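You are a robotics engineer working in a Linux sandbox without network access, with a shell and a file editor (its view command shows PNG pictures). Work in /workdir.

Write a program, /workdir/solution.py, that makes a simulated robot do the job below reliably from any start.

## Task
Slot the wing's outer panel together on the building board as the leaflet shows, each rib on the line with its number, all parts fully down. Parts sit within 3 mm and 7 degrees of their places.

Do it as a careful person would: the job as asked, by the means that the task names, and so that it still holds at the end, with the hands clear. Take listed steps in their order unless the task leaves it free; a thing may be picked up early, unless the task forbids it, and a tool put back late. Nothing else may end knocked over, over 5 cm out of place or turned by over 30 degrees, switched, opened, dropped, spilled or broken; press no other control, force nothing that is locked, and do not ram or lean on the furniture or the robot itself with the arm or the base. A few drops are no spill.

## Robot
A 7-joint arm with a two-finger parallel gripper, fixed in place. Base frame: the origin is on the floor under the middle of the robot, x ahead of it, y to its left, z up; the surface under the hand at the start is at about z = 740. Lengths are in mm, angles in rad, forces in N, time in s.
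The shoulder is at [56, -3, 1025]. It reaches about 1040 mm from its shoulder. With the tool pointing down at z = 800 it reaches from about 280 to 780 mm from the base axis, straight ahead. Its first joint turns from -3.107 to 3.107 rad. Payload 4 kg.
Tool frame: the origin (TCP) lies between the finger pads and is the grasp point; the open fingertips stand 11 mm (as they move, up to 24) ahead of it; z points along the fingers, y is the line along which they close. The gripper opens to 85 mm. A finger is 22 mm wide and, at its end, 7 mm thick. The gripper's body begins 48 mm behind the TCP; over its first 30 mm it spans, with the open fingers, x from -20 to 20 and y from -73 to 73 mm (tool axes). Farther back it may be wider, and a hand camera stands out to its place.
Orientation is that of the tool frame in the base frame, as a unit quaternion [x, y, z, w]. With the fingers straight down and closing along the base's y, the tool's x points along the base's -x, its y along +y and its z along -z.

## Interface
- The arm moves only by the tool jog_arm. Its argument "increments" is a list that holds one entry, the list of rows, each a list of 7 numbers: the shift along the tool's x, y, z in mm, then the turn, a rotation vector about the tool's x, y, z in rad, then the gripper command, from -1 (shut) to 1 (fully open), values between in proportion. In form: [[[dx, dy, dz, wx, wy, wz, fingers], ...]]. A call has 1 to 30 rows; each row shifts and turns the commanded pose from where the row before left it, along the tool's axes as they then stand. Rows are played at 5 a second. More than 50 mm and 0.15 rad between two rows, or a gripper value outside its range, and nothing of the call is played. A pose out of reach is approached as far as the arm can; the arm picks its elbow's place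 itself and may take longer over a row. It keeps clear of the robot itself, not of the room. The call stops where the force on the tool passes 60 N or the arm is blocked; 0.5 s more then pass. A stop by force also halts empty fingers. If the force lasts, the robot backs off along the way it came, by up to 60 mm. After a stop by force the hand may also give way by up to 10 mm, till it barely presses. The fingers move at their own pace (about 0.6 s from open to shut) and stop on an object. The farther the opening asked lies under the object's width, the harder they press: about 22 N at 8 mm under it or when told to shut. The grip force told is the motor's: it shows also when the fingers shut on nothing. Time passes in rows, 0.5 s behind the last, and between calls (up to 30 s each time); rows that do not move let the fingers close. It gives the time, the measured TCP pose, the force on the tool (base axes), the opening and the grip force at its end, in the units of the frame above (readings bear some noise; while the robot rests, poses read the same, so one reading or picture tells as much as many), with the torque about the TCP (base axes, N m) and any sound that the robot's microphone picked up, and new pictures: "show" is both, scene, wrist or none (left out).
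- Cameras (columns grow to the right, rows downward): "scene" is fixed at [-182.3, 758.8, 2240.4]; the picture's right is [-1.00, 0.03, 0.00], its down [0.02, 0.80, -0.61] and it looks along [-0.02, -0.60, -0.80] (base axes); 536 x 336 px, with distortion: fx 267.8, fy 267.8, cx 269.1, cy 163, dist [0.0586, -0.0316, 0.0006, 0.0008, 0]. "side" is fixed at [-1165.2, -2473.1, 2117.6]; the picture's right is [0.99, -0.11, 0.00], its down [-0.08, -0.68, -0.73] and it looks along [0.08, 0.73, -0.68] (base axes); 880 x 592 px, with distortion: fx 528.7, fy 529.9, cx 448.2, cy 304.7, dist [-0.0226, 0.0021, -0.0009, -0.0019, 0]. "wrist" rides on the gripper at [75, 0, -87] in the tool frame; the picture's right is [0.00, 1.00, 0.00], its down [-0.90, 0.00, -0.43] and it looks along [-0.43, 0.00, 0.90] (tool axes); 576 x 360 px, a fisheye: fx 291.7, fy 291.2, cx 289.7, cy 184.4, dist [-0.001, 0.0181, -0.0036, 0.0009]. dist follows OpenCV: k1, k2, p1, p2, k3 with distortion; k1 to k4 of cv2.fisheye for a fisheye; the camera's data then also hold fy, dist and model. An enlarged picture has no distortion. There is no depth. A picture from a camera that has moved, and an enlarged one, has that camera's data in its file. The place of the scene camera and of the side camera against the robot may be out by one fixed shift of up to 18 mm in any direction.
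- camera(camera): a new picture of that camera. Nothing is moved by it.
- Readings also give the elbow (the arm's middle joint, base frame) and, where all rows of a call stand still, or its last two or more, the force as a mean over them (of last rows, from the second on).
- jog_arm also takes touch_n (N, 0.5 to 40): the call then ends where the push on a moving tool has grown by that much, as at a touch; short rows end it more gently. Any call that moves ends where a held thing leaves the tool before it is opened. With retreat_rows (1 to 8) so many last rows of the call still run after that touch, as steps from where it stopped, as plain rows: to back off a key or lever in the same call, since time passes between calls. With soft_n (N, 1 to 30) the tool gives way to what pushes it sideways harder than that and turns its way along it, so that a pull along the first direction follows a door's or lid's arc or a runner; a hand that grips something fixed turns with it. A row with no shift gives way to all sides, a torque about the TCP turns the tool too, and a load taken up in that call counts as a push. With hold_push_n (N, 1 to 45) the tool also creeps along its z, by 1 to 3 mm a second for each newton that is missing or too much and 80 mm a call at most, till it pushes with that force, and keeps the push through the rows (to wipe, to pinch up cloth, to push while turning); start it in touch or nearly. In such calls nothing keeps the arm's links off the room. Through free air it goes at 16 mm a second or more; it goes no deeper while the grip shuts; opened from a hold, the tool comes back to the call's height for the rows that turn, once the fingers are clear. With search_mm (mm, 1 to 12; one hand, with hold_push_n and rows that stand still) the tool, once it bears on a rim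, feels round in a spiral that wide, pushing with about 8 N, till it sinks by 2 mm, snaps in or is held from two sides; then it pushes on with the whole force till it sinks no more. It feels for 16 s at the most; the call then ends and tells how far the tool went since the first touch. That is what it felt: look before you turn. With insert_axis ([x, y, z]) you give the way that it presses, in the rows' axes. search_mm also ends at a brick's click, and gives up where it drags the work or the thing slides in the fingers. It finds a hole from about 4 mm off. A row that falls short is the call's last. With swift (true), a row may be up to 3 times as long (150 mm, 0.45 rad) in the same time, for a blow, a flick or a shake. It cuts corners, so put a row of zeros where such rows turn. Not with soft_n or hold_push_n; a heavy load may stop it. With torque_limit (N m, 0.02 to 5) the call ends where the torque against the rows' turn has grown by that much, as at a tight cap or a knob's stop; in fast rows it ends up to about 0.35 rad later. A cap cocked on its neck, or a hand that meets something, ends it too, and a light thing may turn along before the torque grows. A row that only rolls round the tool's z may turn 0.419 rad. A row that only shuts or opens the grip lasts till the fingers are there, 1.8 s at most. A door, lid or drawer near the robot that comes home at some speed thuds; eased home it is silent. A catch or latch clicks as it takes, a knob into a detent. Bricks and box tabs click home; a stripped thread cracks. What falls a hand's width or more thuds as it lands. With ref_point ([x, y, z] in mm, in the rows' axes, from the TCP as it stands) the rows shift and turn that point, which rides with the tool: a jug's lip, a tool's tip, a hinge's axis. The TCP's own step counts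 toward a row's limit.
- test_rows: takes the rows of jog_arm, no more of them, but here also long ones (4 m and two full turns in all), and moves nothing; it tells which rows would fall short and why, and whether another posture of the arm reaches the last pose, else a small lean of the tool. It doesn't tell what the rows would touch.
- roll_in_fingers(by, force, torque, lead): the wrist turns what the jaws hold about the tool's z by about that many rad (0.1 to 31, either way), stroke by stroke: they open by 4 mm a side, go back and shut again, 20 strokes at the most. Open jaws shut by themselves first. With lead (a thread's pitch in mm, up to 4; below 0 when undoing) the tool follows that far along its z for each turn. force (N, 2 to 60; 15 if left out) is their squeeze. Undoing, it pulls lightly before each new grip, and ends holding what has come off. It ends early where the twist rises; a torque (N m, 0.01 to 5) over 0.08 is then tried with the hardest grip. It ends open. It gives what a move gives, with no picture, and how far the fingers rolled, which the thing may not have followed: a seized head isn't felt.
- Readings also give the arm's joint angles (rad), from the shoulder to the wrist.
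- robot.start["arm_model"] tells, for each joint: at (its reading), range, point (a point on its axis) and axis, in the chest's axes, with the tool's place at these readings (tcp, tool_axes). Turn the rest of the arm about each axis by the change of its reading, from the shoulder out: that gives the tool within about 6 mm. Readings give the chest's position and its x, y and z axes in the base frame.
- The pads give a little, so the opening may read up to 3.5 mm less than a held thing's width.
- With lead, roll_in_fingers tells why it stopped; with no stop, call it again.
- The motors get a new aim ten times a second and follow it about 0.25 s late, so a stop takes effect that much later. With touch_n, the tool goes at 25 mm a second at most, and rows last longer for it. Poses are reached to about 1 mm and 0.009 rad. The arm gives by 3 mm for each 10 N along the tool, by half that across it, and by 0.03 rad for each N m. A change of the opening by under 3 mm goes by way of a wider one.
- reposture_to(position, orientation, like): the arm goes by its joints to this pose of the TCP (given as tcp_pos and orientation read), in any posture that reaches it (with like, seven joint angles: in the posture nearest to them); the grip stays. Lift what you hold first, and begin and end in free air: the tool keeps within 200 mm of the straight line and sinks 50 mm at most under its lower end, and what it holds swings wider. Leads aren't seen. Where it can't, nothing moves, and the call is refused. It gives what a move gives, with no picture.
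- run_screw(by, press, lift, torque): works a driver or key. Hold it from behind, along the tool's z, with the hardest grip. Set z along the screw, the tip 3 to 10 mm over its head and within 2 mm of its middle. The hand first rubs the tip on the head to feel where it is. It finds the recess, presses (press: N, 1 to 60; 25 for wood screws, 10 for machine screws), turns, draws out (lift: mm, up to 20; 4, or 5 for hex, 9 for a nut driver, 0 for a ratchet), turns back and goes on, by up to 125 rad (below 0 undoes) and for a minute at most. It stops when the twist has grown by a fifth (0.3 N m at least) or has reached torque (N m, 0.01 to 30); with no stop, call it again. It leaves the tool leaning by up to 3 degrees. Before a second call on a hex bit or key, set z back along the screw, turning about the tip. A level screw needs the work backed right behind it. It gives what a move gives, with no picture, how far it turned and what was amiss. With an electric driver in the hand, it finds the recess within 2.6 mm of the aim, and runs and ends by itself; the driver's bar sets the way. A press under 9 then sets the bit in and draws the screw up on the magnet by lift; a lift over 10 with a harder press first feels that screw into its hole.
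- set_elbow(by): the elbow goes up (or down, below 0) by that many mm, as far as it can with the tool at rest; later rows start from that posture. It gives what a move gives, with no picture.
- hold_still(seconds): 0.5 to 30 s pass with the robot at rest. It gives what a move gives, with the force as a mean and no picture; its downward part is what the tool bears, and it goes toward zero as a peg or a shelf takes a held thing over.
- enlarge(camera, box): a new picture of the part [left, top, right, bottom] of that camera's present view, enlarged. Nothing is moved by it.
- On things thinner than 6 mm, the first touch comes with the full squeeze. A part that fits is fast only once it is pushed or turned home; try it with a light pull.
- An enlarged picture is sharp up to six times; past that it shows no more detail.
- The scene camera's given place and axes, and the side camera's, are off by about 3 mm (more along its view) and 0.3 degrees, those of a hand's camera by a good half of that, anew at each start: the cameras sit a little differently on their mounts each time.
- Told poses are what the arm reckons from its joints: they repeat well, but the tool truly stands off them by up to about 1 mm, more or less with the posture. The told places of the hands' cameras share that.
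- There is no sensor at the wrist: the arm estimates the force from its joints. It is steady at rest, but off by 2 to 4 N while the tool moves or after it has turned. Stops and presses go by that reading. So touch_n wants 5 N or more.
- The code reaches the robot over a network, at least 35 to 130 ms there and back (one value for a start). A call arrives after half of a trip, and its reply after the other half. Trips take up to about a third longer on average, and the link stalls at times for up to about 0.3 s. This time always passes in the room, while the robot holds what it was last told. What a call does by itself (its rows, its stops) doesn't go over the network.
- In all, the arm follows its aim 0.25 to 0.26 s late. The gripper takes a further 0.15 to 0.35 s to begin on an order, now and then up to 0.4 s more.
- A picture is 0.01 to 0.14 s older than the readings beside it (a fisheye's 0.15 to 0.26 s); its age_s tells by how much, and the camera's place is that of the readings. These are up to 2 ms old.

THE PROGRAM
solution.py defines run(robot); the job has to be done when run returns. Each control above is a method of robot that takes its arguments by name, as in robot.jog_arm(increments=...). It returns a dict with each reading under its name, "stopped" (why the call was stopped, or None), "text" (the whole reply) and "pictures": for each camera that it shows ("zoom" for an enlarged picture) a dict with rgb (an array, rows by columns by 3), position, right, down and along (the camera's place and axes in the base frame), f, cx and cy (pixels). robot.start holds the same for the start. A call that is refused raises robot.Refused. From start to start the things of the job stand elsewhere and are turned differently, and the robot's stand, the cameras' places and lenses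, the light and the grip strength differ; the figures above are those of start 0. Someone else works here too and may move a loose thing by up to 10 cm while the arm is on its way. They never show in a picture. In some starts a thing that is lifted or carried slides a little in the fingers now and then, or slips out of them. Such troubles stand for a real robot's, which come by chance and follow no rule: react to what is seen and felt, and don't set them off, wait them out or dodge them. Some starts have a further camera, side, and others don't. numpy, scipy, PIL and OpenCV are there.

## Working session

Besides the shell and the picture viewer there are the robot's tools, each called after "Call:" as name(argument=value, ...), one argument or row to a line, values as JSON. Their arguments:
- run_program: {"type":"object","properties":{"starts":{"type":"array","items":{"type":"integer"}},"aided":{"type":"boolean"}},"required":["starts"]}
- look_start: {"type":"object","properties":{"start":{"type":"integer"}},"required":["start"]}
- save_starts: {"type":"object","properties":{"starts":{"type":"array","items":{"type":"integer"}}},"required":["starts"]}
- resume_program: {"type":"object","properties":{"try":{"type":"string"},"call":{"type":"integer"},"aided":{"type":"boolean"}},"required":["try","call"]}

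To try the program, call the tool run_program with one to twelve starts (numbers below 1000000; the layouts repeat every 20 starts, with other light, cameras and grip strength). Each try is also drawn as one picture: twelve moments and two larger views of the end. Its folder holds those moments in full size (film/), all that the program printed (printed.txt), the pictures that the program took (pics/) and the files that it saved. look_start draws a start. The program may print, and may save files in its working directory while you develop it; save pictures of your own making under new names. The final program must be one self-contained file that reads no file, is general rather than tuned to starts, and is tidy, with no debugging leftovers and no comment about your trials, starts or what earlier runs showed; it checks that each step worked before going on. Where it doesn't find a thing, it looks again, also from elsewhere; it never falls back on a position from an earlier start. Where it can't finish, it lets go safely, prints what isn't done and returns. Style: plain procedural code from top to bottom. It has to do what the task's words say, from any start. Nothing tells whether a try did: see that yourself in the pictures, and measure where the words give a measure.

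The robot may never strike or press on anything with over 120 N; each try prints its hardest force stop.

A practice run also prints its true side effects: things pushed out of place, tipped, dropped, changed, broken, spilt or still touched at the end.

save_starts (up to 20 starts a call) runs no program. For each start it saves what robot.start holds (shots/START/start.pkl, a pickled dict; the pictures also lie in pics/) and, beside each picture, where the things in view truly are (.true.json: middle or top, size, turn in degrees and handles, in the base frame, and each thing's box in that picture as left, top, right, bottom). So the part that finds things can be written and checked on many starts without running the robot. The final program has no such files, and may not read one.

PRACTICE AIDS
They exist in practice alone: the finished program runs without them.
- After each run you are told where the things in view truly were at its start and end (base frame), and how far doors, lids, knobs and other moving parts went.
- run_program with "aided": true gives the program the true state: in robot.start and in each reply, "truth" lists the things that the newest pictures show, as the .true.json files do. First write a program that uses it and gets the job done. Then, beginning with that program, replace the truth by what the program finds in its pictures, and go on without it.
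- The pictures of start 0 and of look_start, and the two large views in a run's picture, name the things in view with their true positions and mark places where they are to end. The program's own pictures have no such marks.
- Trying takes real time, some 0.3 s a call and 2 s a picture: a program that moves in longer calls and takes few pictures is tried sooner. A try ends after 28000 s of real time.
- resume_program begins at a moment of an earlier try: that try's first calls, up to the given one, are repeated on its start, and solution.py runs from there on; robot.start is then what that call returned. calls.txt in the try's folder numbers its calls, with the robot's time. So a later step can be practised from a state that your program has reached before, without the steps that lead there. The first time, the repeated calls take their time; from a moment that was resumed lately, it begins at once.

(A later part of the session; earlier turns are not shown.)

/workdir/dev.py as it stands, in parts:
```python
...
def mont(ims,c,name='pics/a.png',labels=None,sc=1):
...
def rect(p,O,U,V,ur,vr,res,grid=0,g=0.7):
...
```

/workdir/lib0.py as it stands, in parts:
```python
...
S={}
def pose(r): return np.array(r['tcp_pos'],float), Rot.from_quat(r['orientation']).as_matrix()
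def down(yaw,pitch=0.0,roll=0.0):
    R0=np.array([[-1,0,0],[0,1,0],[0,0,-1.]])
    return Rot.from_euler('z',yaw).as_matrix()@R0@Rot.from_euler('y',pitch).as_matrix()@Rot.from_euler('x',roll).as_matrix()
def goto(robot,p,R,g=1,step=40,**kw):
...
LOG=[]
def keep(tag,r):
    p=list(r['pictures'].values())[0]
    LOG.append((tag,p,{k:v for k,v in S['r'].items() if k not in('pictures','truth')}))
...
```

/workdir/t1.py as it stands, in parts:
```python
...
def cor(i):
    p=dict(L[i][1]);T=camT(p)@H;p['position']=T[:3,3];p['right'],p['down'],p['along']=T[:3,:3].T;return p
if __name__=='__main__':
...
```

View /workdir/pics/a.png

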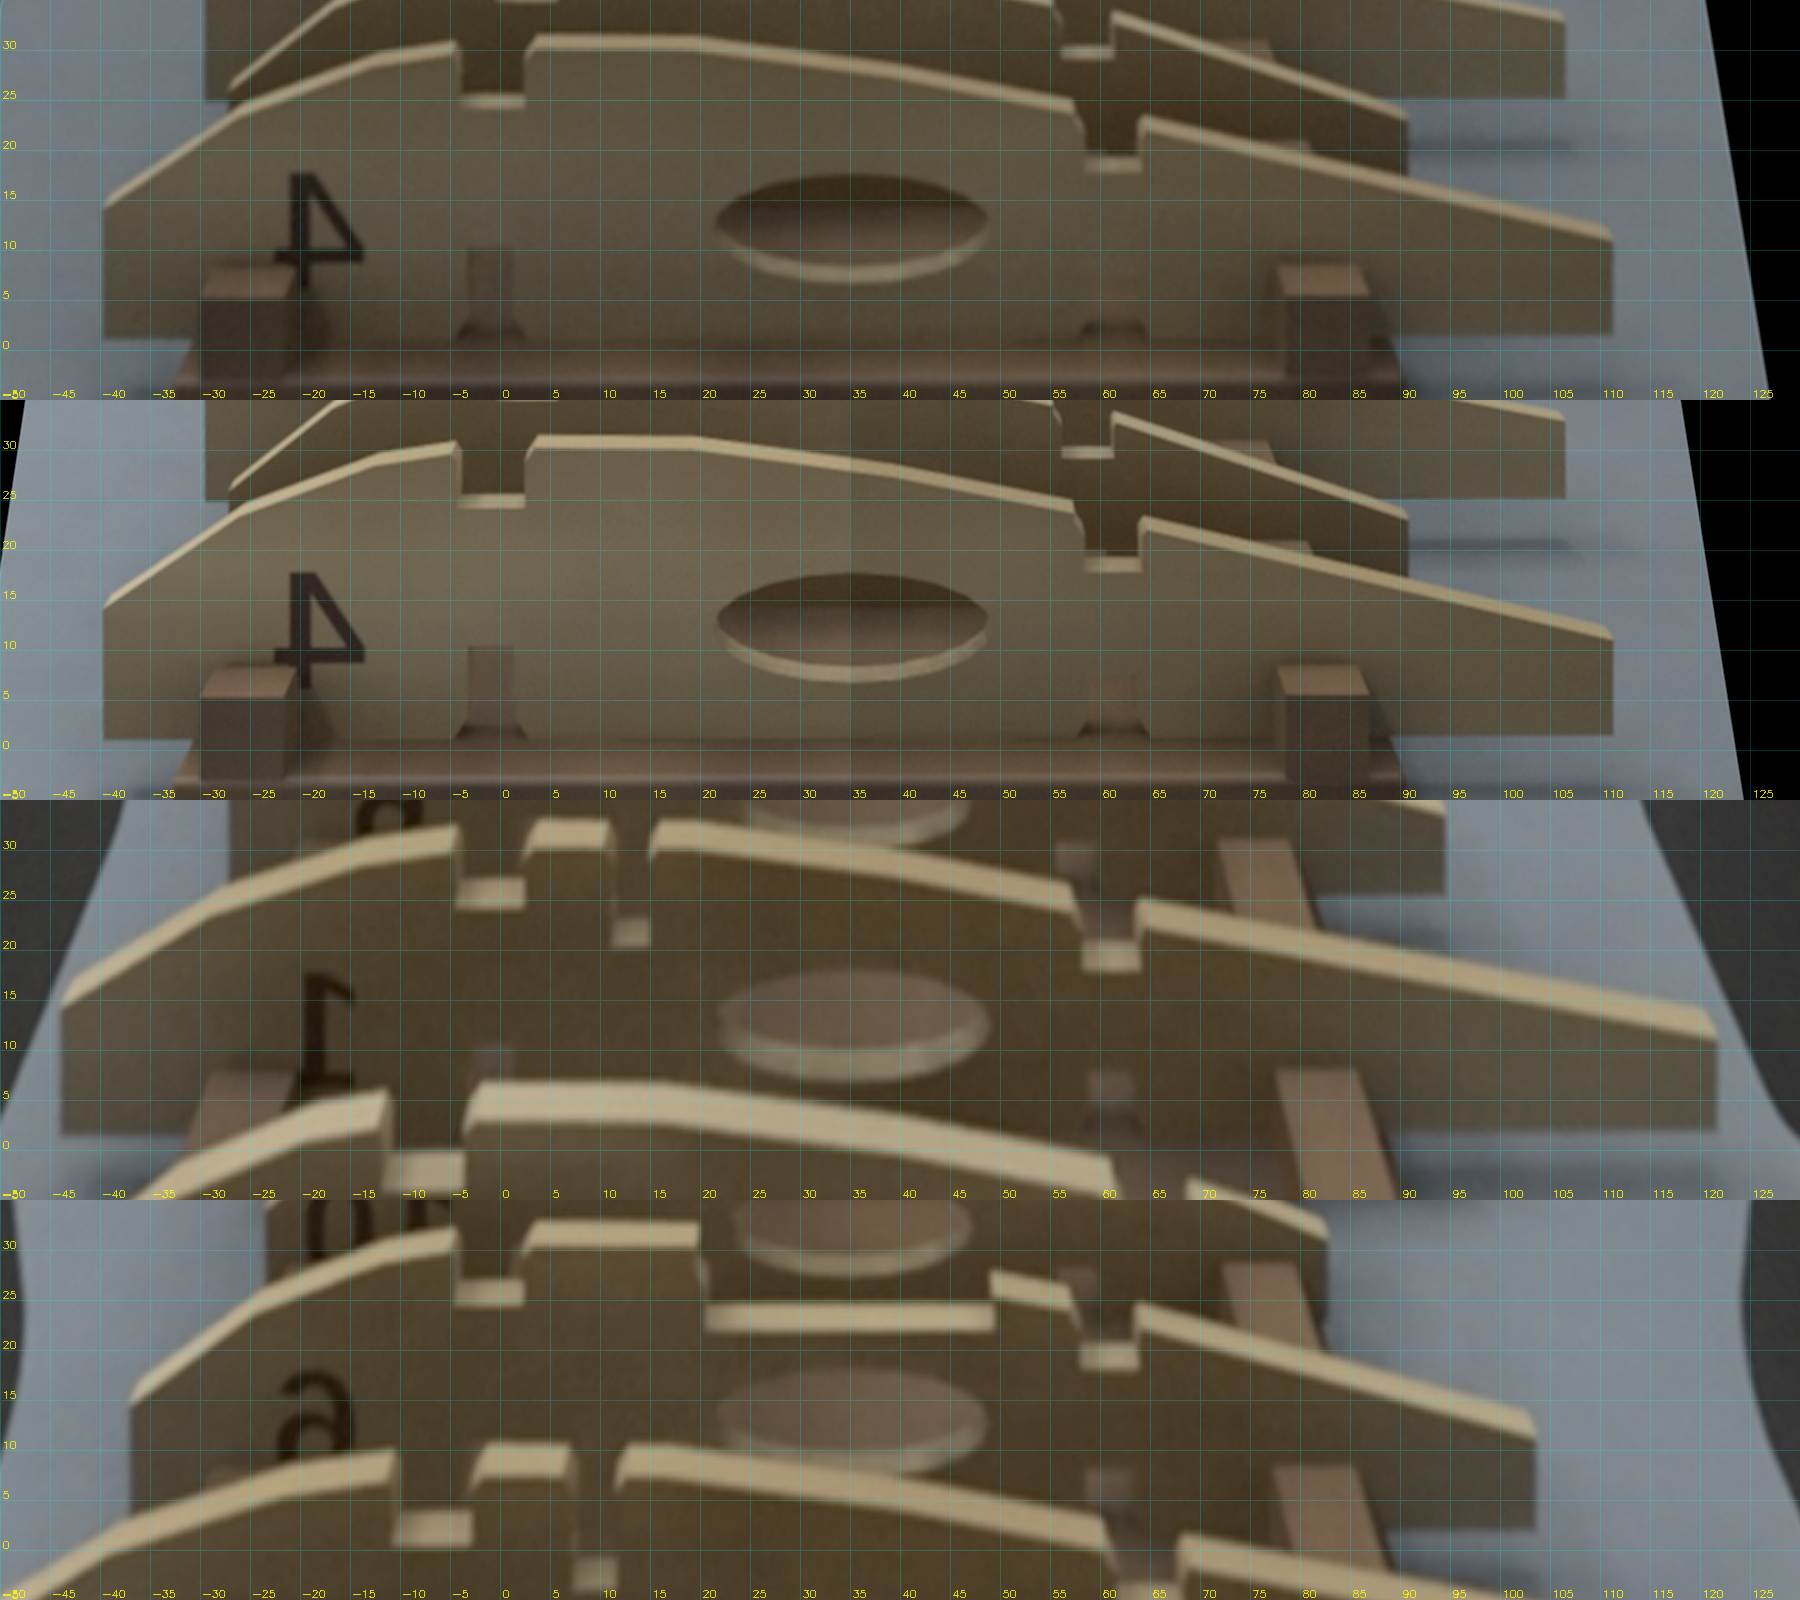

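View /workdir/pics/b.png

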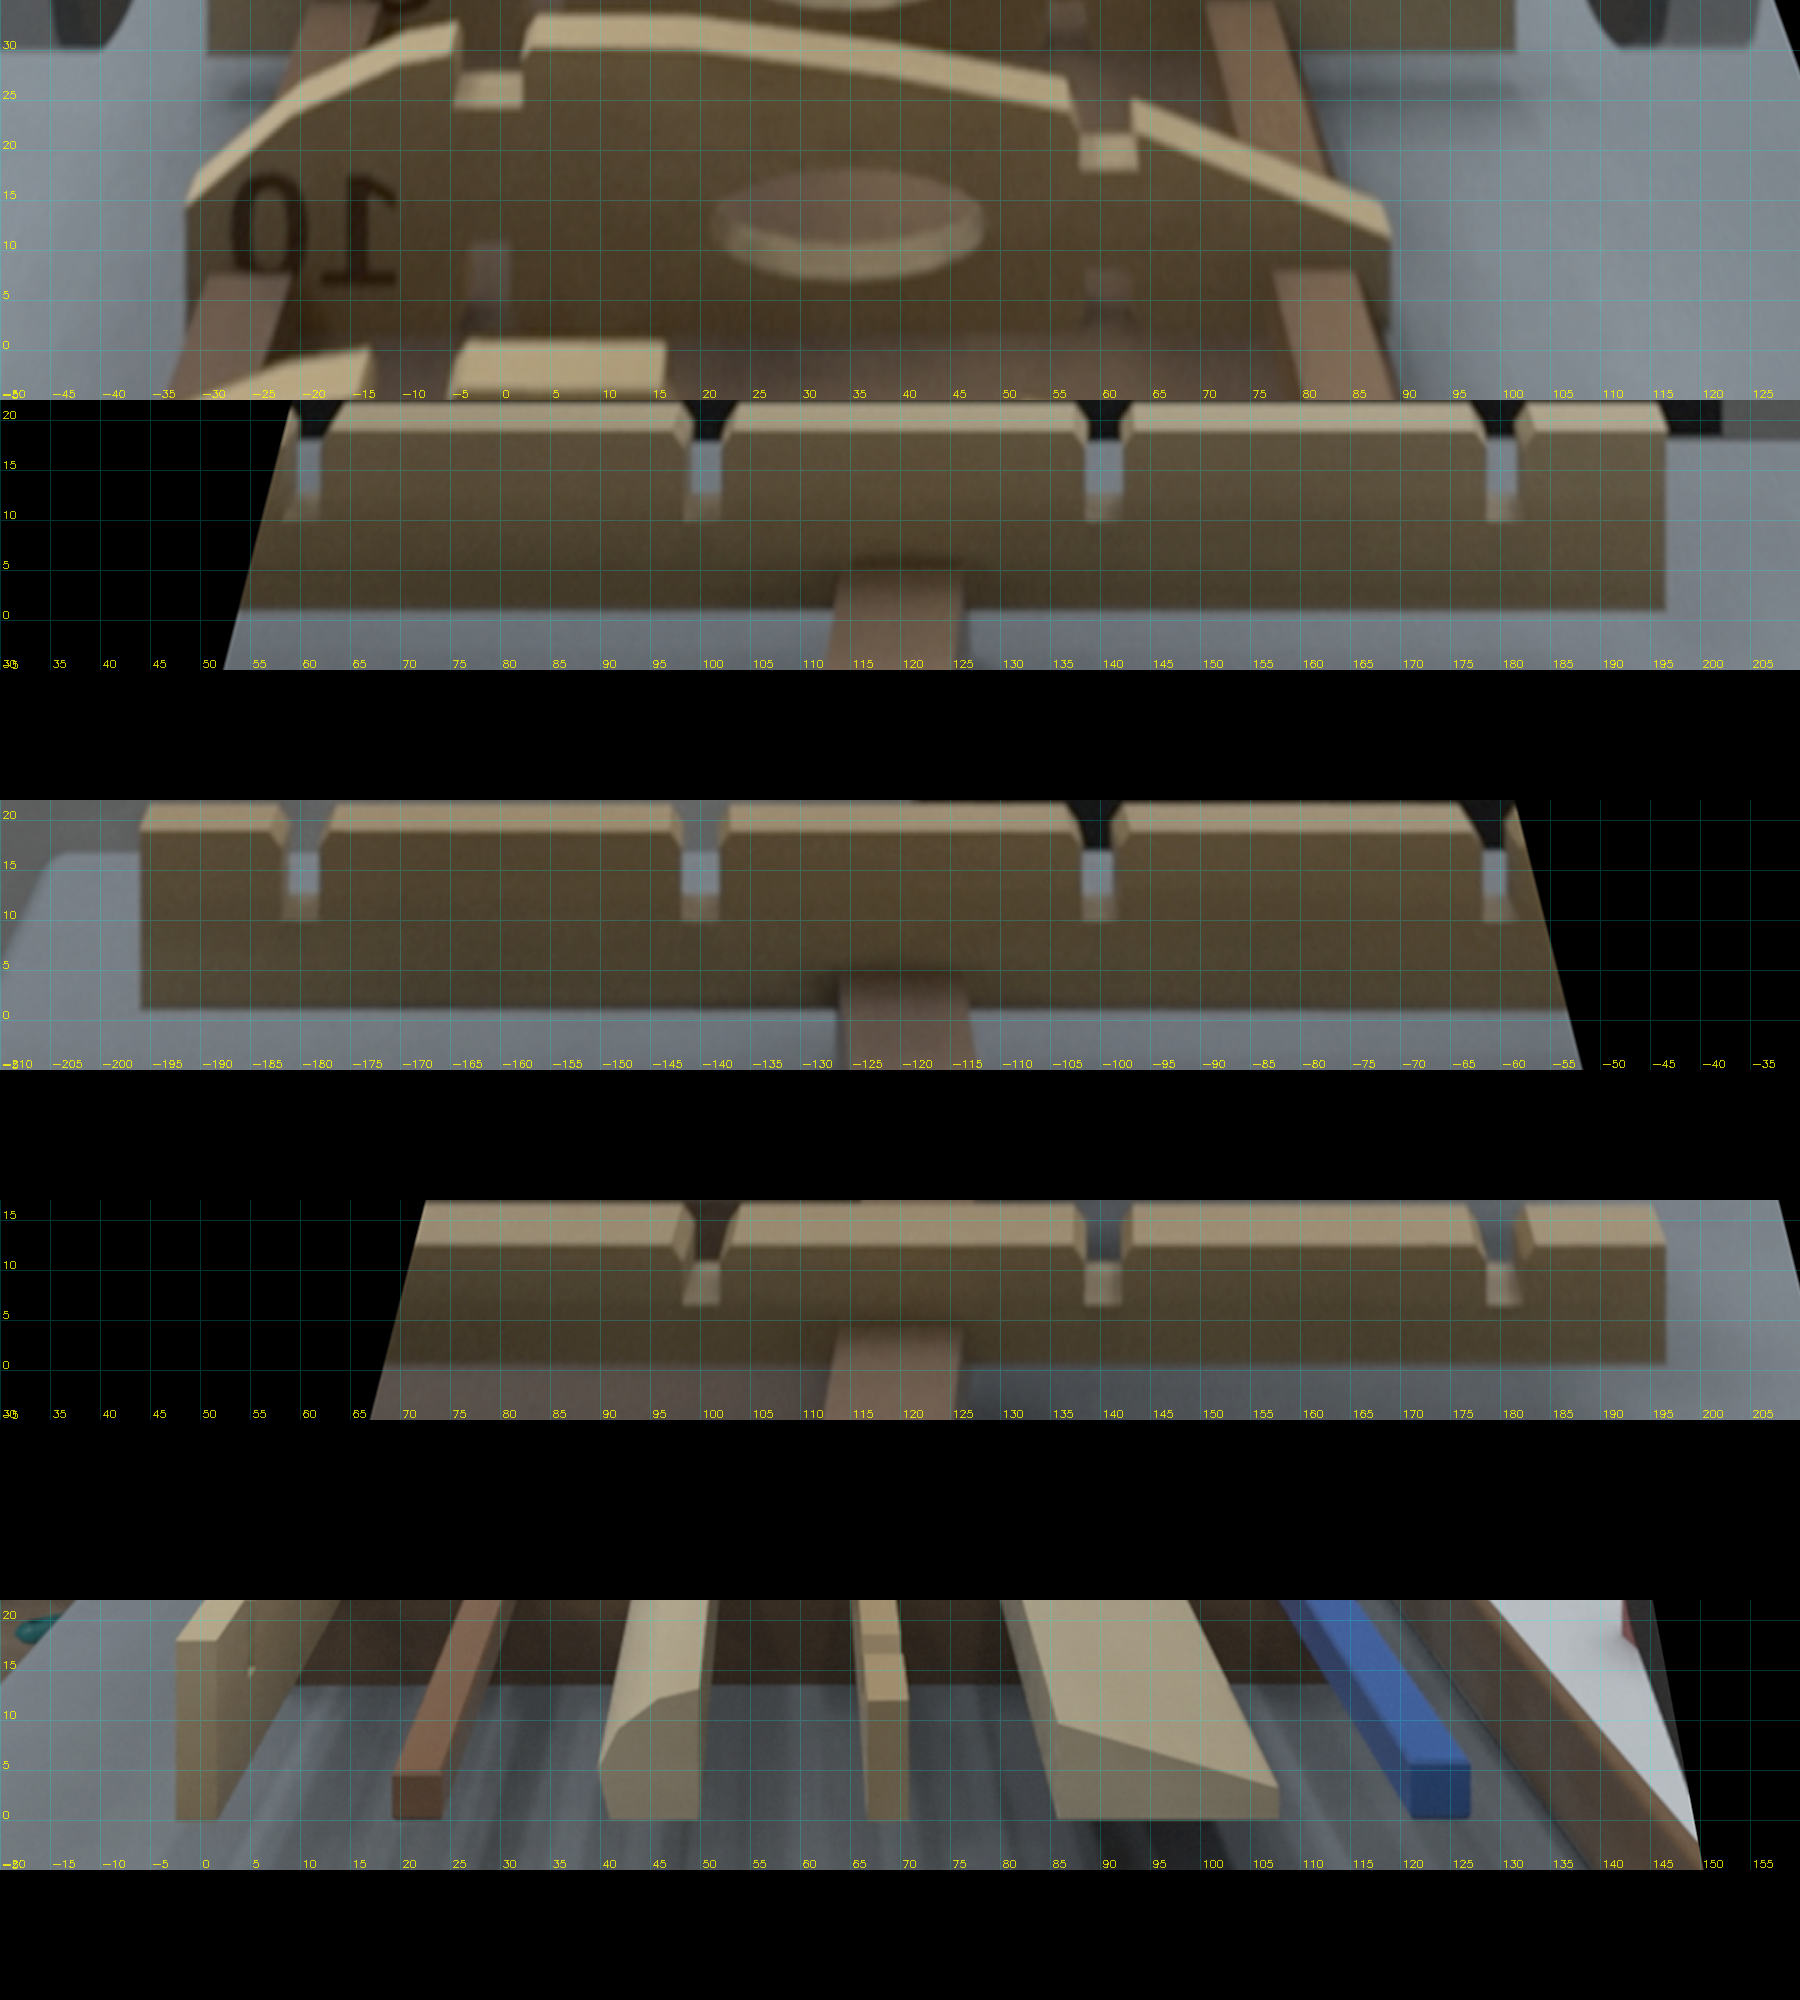

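```bash
cd /workdir; cat > t2.py <<'E'
from t1 import *
def tri(obs):
    A=np.zeros((3,3));b=np.zeros(3)
    for i,(x,y) in obs:
        p=cor(i);k=[14,15,16,17,18,19,20,21].index(i)
        u=575-(x-490*(k%4))/.85;v=575-(y-490*(k//4))/.85
        d=p['along']+p['right']*(u-p['cx'])/p['f']+p['down']*(v-p['cy'])/p['f'];d/=np.linalg.norm(d)
        M=np.eye(3)-np.outer(d,d);A+=M;b+=M@p['position']
    return np.linalg.solve(A,b)
a=tri([(14,(49,133)),(15,(848,48)),(18,(479,777))]);b=tri([(14,(440,111)),(15,(886,462)),(18,(71,932))]);print(a,b,np.linalg.norm(a-b))
c=tri([(14,(211,304)),(15,(665,219)),(16,(1145,241))]);d=tri([(14,(312,346)),(15,(621,315)),(16,(1090,280))]);print(c,d)
s=tri([(17,(1671,206)),(19,(704,673)),(21,(1670,675))]);print(s)
s1=tri([(17,(1642,225)),(19,(727,684)),(21,(1701,701))]);s2=tri([(17,(1690,250)),(19,(673,750)),(21,(1642,728))]);print(s1,s2)
U=(b-a)*[1,1,0];U/=np.linalg.norm(U);V=np.cross([0,0,1],U);Z=np.array([0,0,1.])
ims=[rect(cor(20),(a+b)/2+V*1.5,U,Z,(-60,60),(-25,5),.1,5),np.hstack([rect(cor(15),(c+d)/2,U,V,(-30,30),(-25,25),.1,5),rect(cor(14),(c+d)/2,U,V,(-30,30),(-25,25),.1,5),rect(cor(16),(c+d)/2+U*26,V,Z,(-25,25),(-25,25),.1,5)])]
u=(s1-s2)*[1,1,0];u/=np.linalg.norm(u);v=np.cross(Z,u);print(u,v)
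O=np.r_[s[:2],740]
ims.append(np.hstack([rect(cor(17),O+v*6,u,Z,(-27,17),(-3,37),.1,5),rect(cor(21),O-v*6,u,Z,(-27,17),(-3,37),.1,5),rect(cor(17),O-u*17,v,Z,(-17,17),(-3,37),.1,5),rect(cor(19),O+Z*26,u,v,(-27,17),(-20,20),.1,5)]))
mont(ims,1)
E
python3 t2.py
```

```text
[ 374.797 -234.083  760.666] [ 382.131 -337.991  760.3  ] 104.16662172654293
[ 327.609 -277.778  757.146] [ 316.851 -302.167  757.442]
[ 351.348 -146.258  771.987]
[ 346.604 -133.416  762.905] [ 359.243 -153.367  761.059]
[-0.535  0.845  0.   ] [-0.845 -0.535  0.   ]
```

View /workdir/pics/a.png

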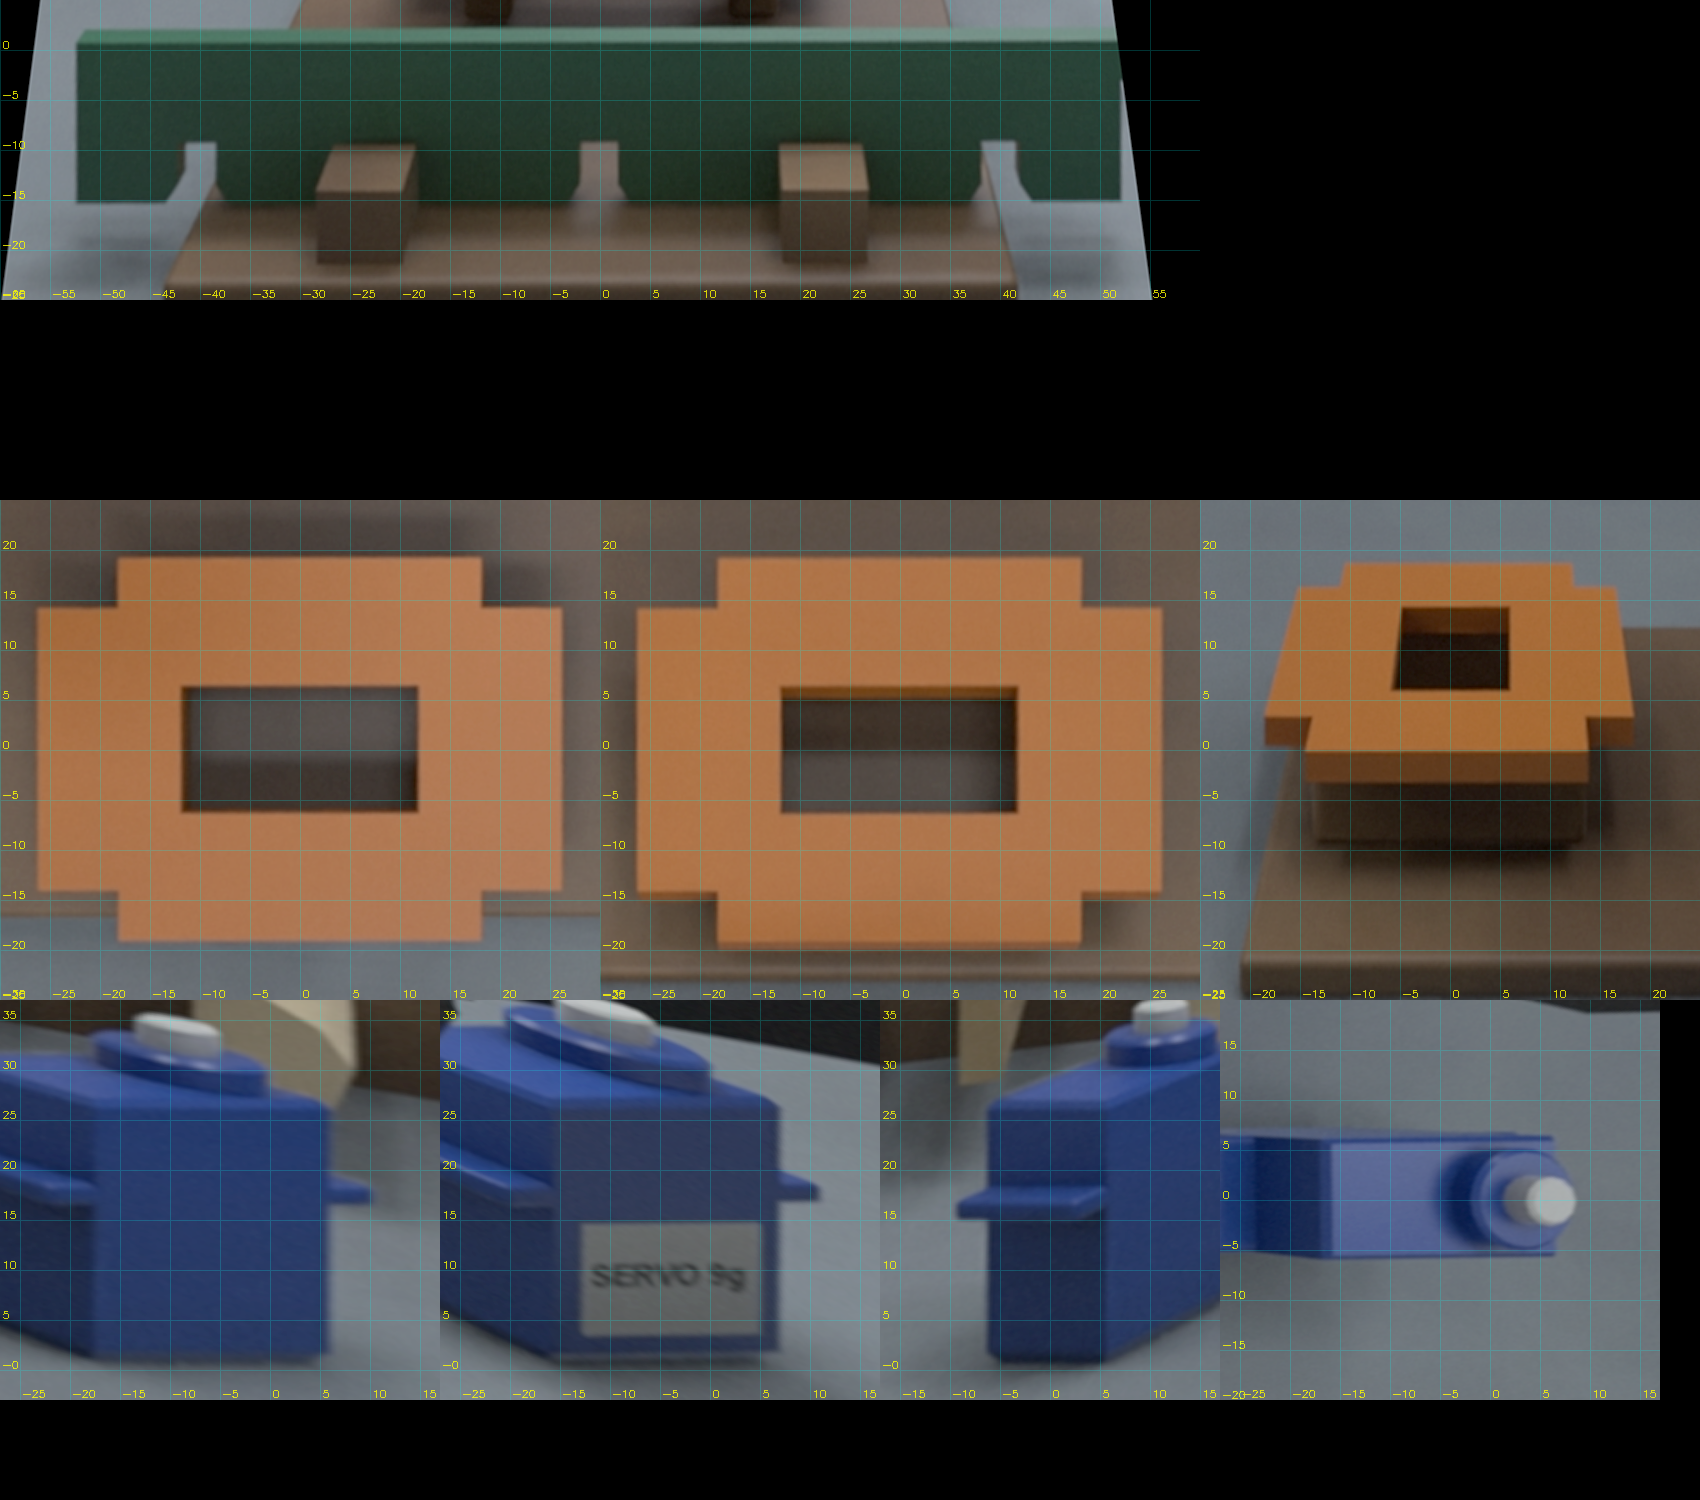

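```bash
cd /workdir; cat lib0.py > solution.py; cat >> solution.py <<'E'
def J(robot,rows,tag='',**kw):
    r=robot.jog_arm(increments=[rows],**kw); S['r']=r
    p,R=pose(r)
    if 'p0' not in S: S['p0'],S['R0']=p,R
    print(tag,r['time'],(S['R0'].T@(p-S['p0'])).round(2),(1000*Rot.from_matrix(S['R0'].T@R).as_rotvec()).round(1),r['contact_force'],r['finger_gap'],r['grip_force'],r['stopped'])
    return r
def run(robot):
    S['r']=robot.start
    goto(robot,[450,-100,1000],down(1.57))
    goto(robot,[600,70,860],down(2.7))
    Z=[0,0,0,0,0,0,1];q=np.radians(.5)
    def row(**k):
        z=list(Z)
        for a,v in k.items(): z['x y z a b c'.split().index(a)]=v
        return z
    J(robot,[Z],'zero')
    for i in range(14): J(robot,[row(x=.2)],'x %.1f'%(.2*i+.2))
    for i in range(14): J(robot,[row(x=-.2)],'x %.1f'%(2.6-.2*i))
    for i in range(6): J(robot,[row(b=8*q),Z,row(z=-4),Z,row(b=-8*q),Z,row(z=4),Z],'trick x -0.28')
    for i in range(6): J(robot,[row(c=8*q),Z,row(x=4),Z,row(c=-8*q),Z,row(x=-4),Z],'trick y +0.28')
    for i in range(6): J(robot,[row(a=7*q),Z,row(b=5*q),Z,row(a=-7*q),Z,row(b=-5*q),Z],'trick c +2.7')
    for i in range(8): J(robot,[row(x=3.3),Z,row(x=-3),Z],'there and back +0.3')
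    for i in range(8): J(robot,[row(z=-20,x=.3),Z,Z,row(z=10),row(z=10),Z,Z],'up and back +0.3')
    for i in range(8): J(robot,[row(c=.05),Z,Z,row(c=-.0475),Z,Z],'turn and back +2.5')
    for g in (1,0,-0.7,-1):
        J(robot,[[0,0,0,0,0,0,g]]*3,'grip %g'%g)
        keep('finger',robot.enlarge(camera='wrist',box=[140,160,440,360] if g==1 else [210,180,370,340]))
    goto(robot,[550,72,785],down(2.7),-1)
    S.pop('p0')
    J(robot,[[0,0,0,0,0,0,-1]]*3,'0');print(S['r']['tcp_pos'])
    r=J(robot,[[0,0,1,0,0,0,-1]]*15,'touch',touch_n=6);print(r['text'])
    J(robot,[[0,0,0,0,0,0,-1]]*3,'0')
    for i in range(6): J(robot,[[0,0,-1,0,0,0,-1]]+[[0,0,0,0,0,0,-1]]*3,'up')
    for i in range(10): J(robot,[[0,0,1,0,0,0,-1]]+[[0,0,0,0,0,0,-1]]*3,'down')
    print(S['r']['text'])
    keep('touch',robot.enlarge(camera='wrist',box=[130,0,450,320]))
    for i in range(3): J(robot,[[0,0,0,0,0,0,-1]]*10,'0')
    J(robot,[[0,0,-10,0,0,0,-1]]+[[0,0,0,0,0,0,-1]]*3,'up')
    goto(robot,[560,0,950],down(1.2))
    goto(robot,[660,-60,900],down(-0.2,-.45))
    robot.camera(camera='wrist')
    robot.enlarge(camera='wrist',box=[130,40,290,200])
    pickle.dump(LOG,open('log.pkl','wb'))
E
```

```text
(no output)
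```

Call:
run_program(
  starts=[0],
  aided=true,
)

```text
start 0: the program ran to its end; ended at 171 s after 111 calls; force stops 0; side effects: none; picture: runs/006_start0/film.png
truly, at the start (base frame, mm): main spar middle [301.0, 111.0, 761.0], turned -90.0 degrees; thin spar cap middle [323.0, 111.0, 754.0], turned -90.0 degrees; leading edge middle [346.0, 111.0, 758.0], turned -90.0 degrees; rear spar middle [370.0, 111.0, 758.0], turned -90.0 degrees; trailing edge middle [398.0, 112.0, 757.0], turned -90.0 degrees; top spar middle [425.0, 112.0, 755.0], turned -90.0 degrees; wing rib middle [535.0, -215.0, 761.0], turned -79.0 degrees; wing rib middle [536.0, -244.0, 761.0], turned -79.0 degrees; wing rib middle [549.0, -270.0, 761.0], turned -79.0 degrees; wing rib middle [549.0, -298.0, 761.0], turned -79.0 degrees; wing rib middle [550.0, -326.0, 761.0], turned -79.0 degrees; wing rib middle [563.0, -352.0, 761.0], turned -79.0 degrees; wing rib middle [564.0, -381.0, 761.0], turned -79.0 degrees; wing rib middle [574.0, -407.0, 761.0], turned -79.0 degrees; wing rib middle [572.0, -436.0, 761.0], turned -79.0 degrees; wing rib middle [582.0, -463.0, 761.0], turned -79.0 degrees
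truly, at the end (base frame, mm): main spar middle [301.0, 111.0, 761.0], turned -90.0 degrees; thin spar cap middle [323.0, 111.0, 754.0], turned -90.0 degrees; leading edge middle [346.0, 111.0, 758.0], turned -90.0 degrees; rear spar middle [370.0, 111.0, 758.0], turned -90.0 degrees; trailing edge middle [398.0, 112.0, 757.0], turned -90.0 degrees; top spar middle [425.0, 112.0, 755.0], turned -90.0 degrees; wing rib middle [535.0, -215.0, 761.0], turned -79.0 degrees; wing rib middle [536.0, -244.0, 761.0], turned -79.0 degrees; wing rib middle [549.0, -270.0, 761.0], turned -79.0 degrees; wing rib middle [549.0, -298.0, 761.0], turned -79.0 degrees; wing rib middle [550.0, -326.0, 761.0], turned -79.0 degrees; wing rib middle [563.0, -352.0, 761.0], turned -79.0 degrees; wing rib middle [564.0, -381.0, 761.0], turned -79.0 degrees; wing rib middle [574.0, -407.0, 761.0], turned -79.0 degrees; wing rib middle [572.0, -436.0, 761.0], turned -79.0 degrees; wing rib middle [582.0, -463.0, 761.0], turned -79.0 degrees
, 0.0], [0.0, 1.0, 0.0], [0.0, 0.0, 1.0]]
stopped in row 10: the force on the tool changed by as much as was asked; the commanded pose now lies on the row's line, as far along as the tool got
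0 128.9 [0.75 0.18 6.  ] [0. 0. 0.] [0.5, 0.5, 1.0] 0.0 17.8 None
up 130.4 [0.44 0.22 4.8 ] [0. 0. 0.] [0.8, 0.1, 1.0] 0.0 17.8 None
up 131.8 [0.4  0.14 4.  ] [0. 0. 0.] [0.4, -0.8, 0.3] 0.0 17.8 None
up 133.3 [0.17 0.13 2.9 ] [0. 0. 0.] [0.8, 0.3, -0.7] 0.0 17.7 None
up 134.7 [0.31 0.18 1.9 ] [0. 0. 0.] [0.4, -0.4, -1.0] 0.0 17.8 None
up 136.2 [0.35 0.5  0.9 ] [0. 0. 0.] [0.4, -0.1, -1.5] 0.0 17.8 None
up 137.6 [ 0.44  0.23 -0.1 ] [0. 0. 0.] [1.3, 0.0, -1.3] 0.0 17.9 None
down 139.0 [0.26 0.32 1.  ] [0. 0. 0.] [0.7, 0.5, -1.0] 0.0 17.2 None
down 140.5 [0.26 0.54 2.2 ] [0. 0. 0.] [0.3, 0.3, 0.2] 0.0 18.1 None
down 141.9 [0.53 0.41 3.  ] [0. 0. 0.] [0.3, -0.4, -0.3] 0.0 17.6 None
down 143.3 [0.3 0.4 4.1] [0. 0. 0.] [0.8, 0.3, -0.2] 0.0 18.0 None
down 144.8 [0.35 0.27 5.  ] [0. 0. 0.] [1.6, 0.1, -0.4] 0.0 17.4 None
down 146.2 [0.62 0.36 6.1 ] [0. 0. 0.] [0.9, 0.3, -0.1] 0.0 17.7 None
down 147.7 [0.62 0.36 6.1 ] [0. 0. 0.] [0.8, 0.6, 1.9] 0.0 17.9 None
down 149.2 [0.62 0.36 6.1 ] [0. 0. 0.] [-0.2, 0.1, 4.0] 0.0 18.1 None
down 150.6 [0.62 0.36 6.1 ] [0. 0. 0.] [-0.8, 0.2, 6.1] 0.0 17.6 None
down 152.1 [0.62 0.36 6.2 ] [0. 0. 0.] [-1.5, -0.4, 7.9] 0.0 18.0 None
time: 152.1
tcp_pos: [550.1, 71.3, 778.9]
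orientation: [0.976, -0.219, 0.0, 0.001]
contact_force: [-1.5, -0.4, 7.9]
mean force: [-1.54, -0.36, 8.0]
torque: [-0.02, 0.3, -0.01]
finger_gap: 0.0
grip_force: 18.0
joint angles: [-0.108, 0.817, -0.41, 1.658, 0.438, 0.761, -0.949]
elbow: [362.1, -39.1, 1314.9]
joints allow a turn about the tool's z of: [3.316, -4.538]
chest position: [-0.2, 0.1, 1024.8]
chest axes: [[1.0, 0.0, 0.0002], [0.0, 1.0, 0.0], [-0.0002, 0.0, 1.0]]
0 154.9 [0.62 0.36 6.2 ] [0. 0. 0.] [-1.5, -0.2, 8.0] 0.0 18.2 None
0 157.5 [0.62 0.36 6.2 ] [0. 0. 0.] [-1.4, 0.1, 8.2] 0.0 17.8 None
0 160.2 [0.62 0.36 6.2 ] [0. 0. 0.] [-1.4, 0.0, 8.2] 0.0 17.2 None
up 161.6 [0.48 0.32 0.  ] [0. 0. 0.] [0.6, 0.2, -0.7] 0.0 17.6 None
goto [560.   0. 950.] err [-0.8  0.3 -0.8] [-0.0034  0.005  -0.0035] None 165.4 [-0.052, 0.531, -0.077, 1.468, 0.04, 1.141, -1.974]
goto [660. -60. 900.] err [0.6 0.3 0.4] [-0.0045 -0.0075  0.008 ] None 169.3 [0.202, 0.592, 0.415, 1.695, -0.398, 0.478, -2.922]
goto [660. -60. 900.] err [-0.2 -0.5  0.1] [ 0.0013 -0.0004 -0.0058] None 170.9 [0.209, 0.59, 0.431, 1.705, -0.438, 0.468, -2.894]
```

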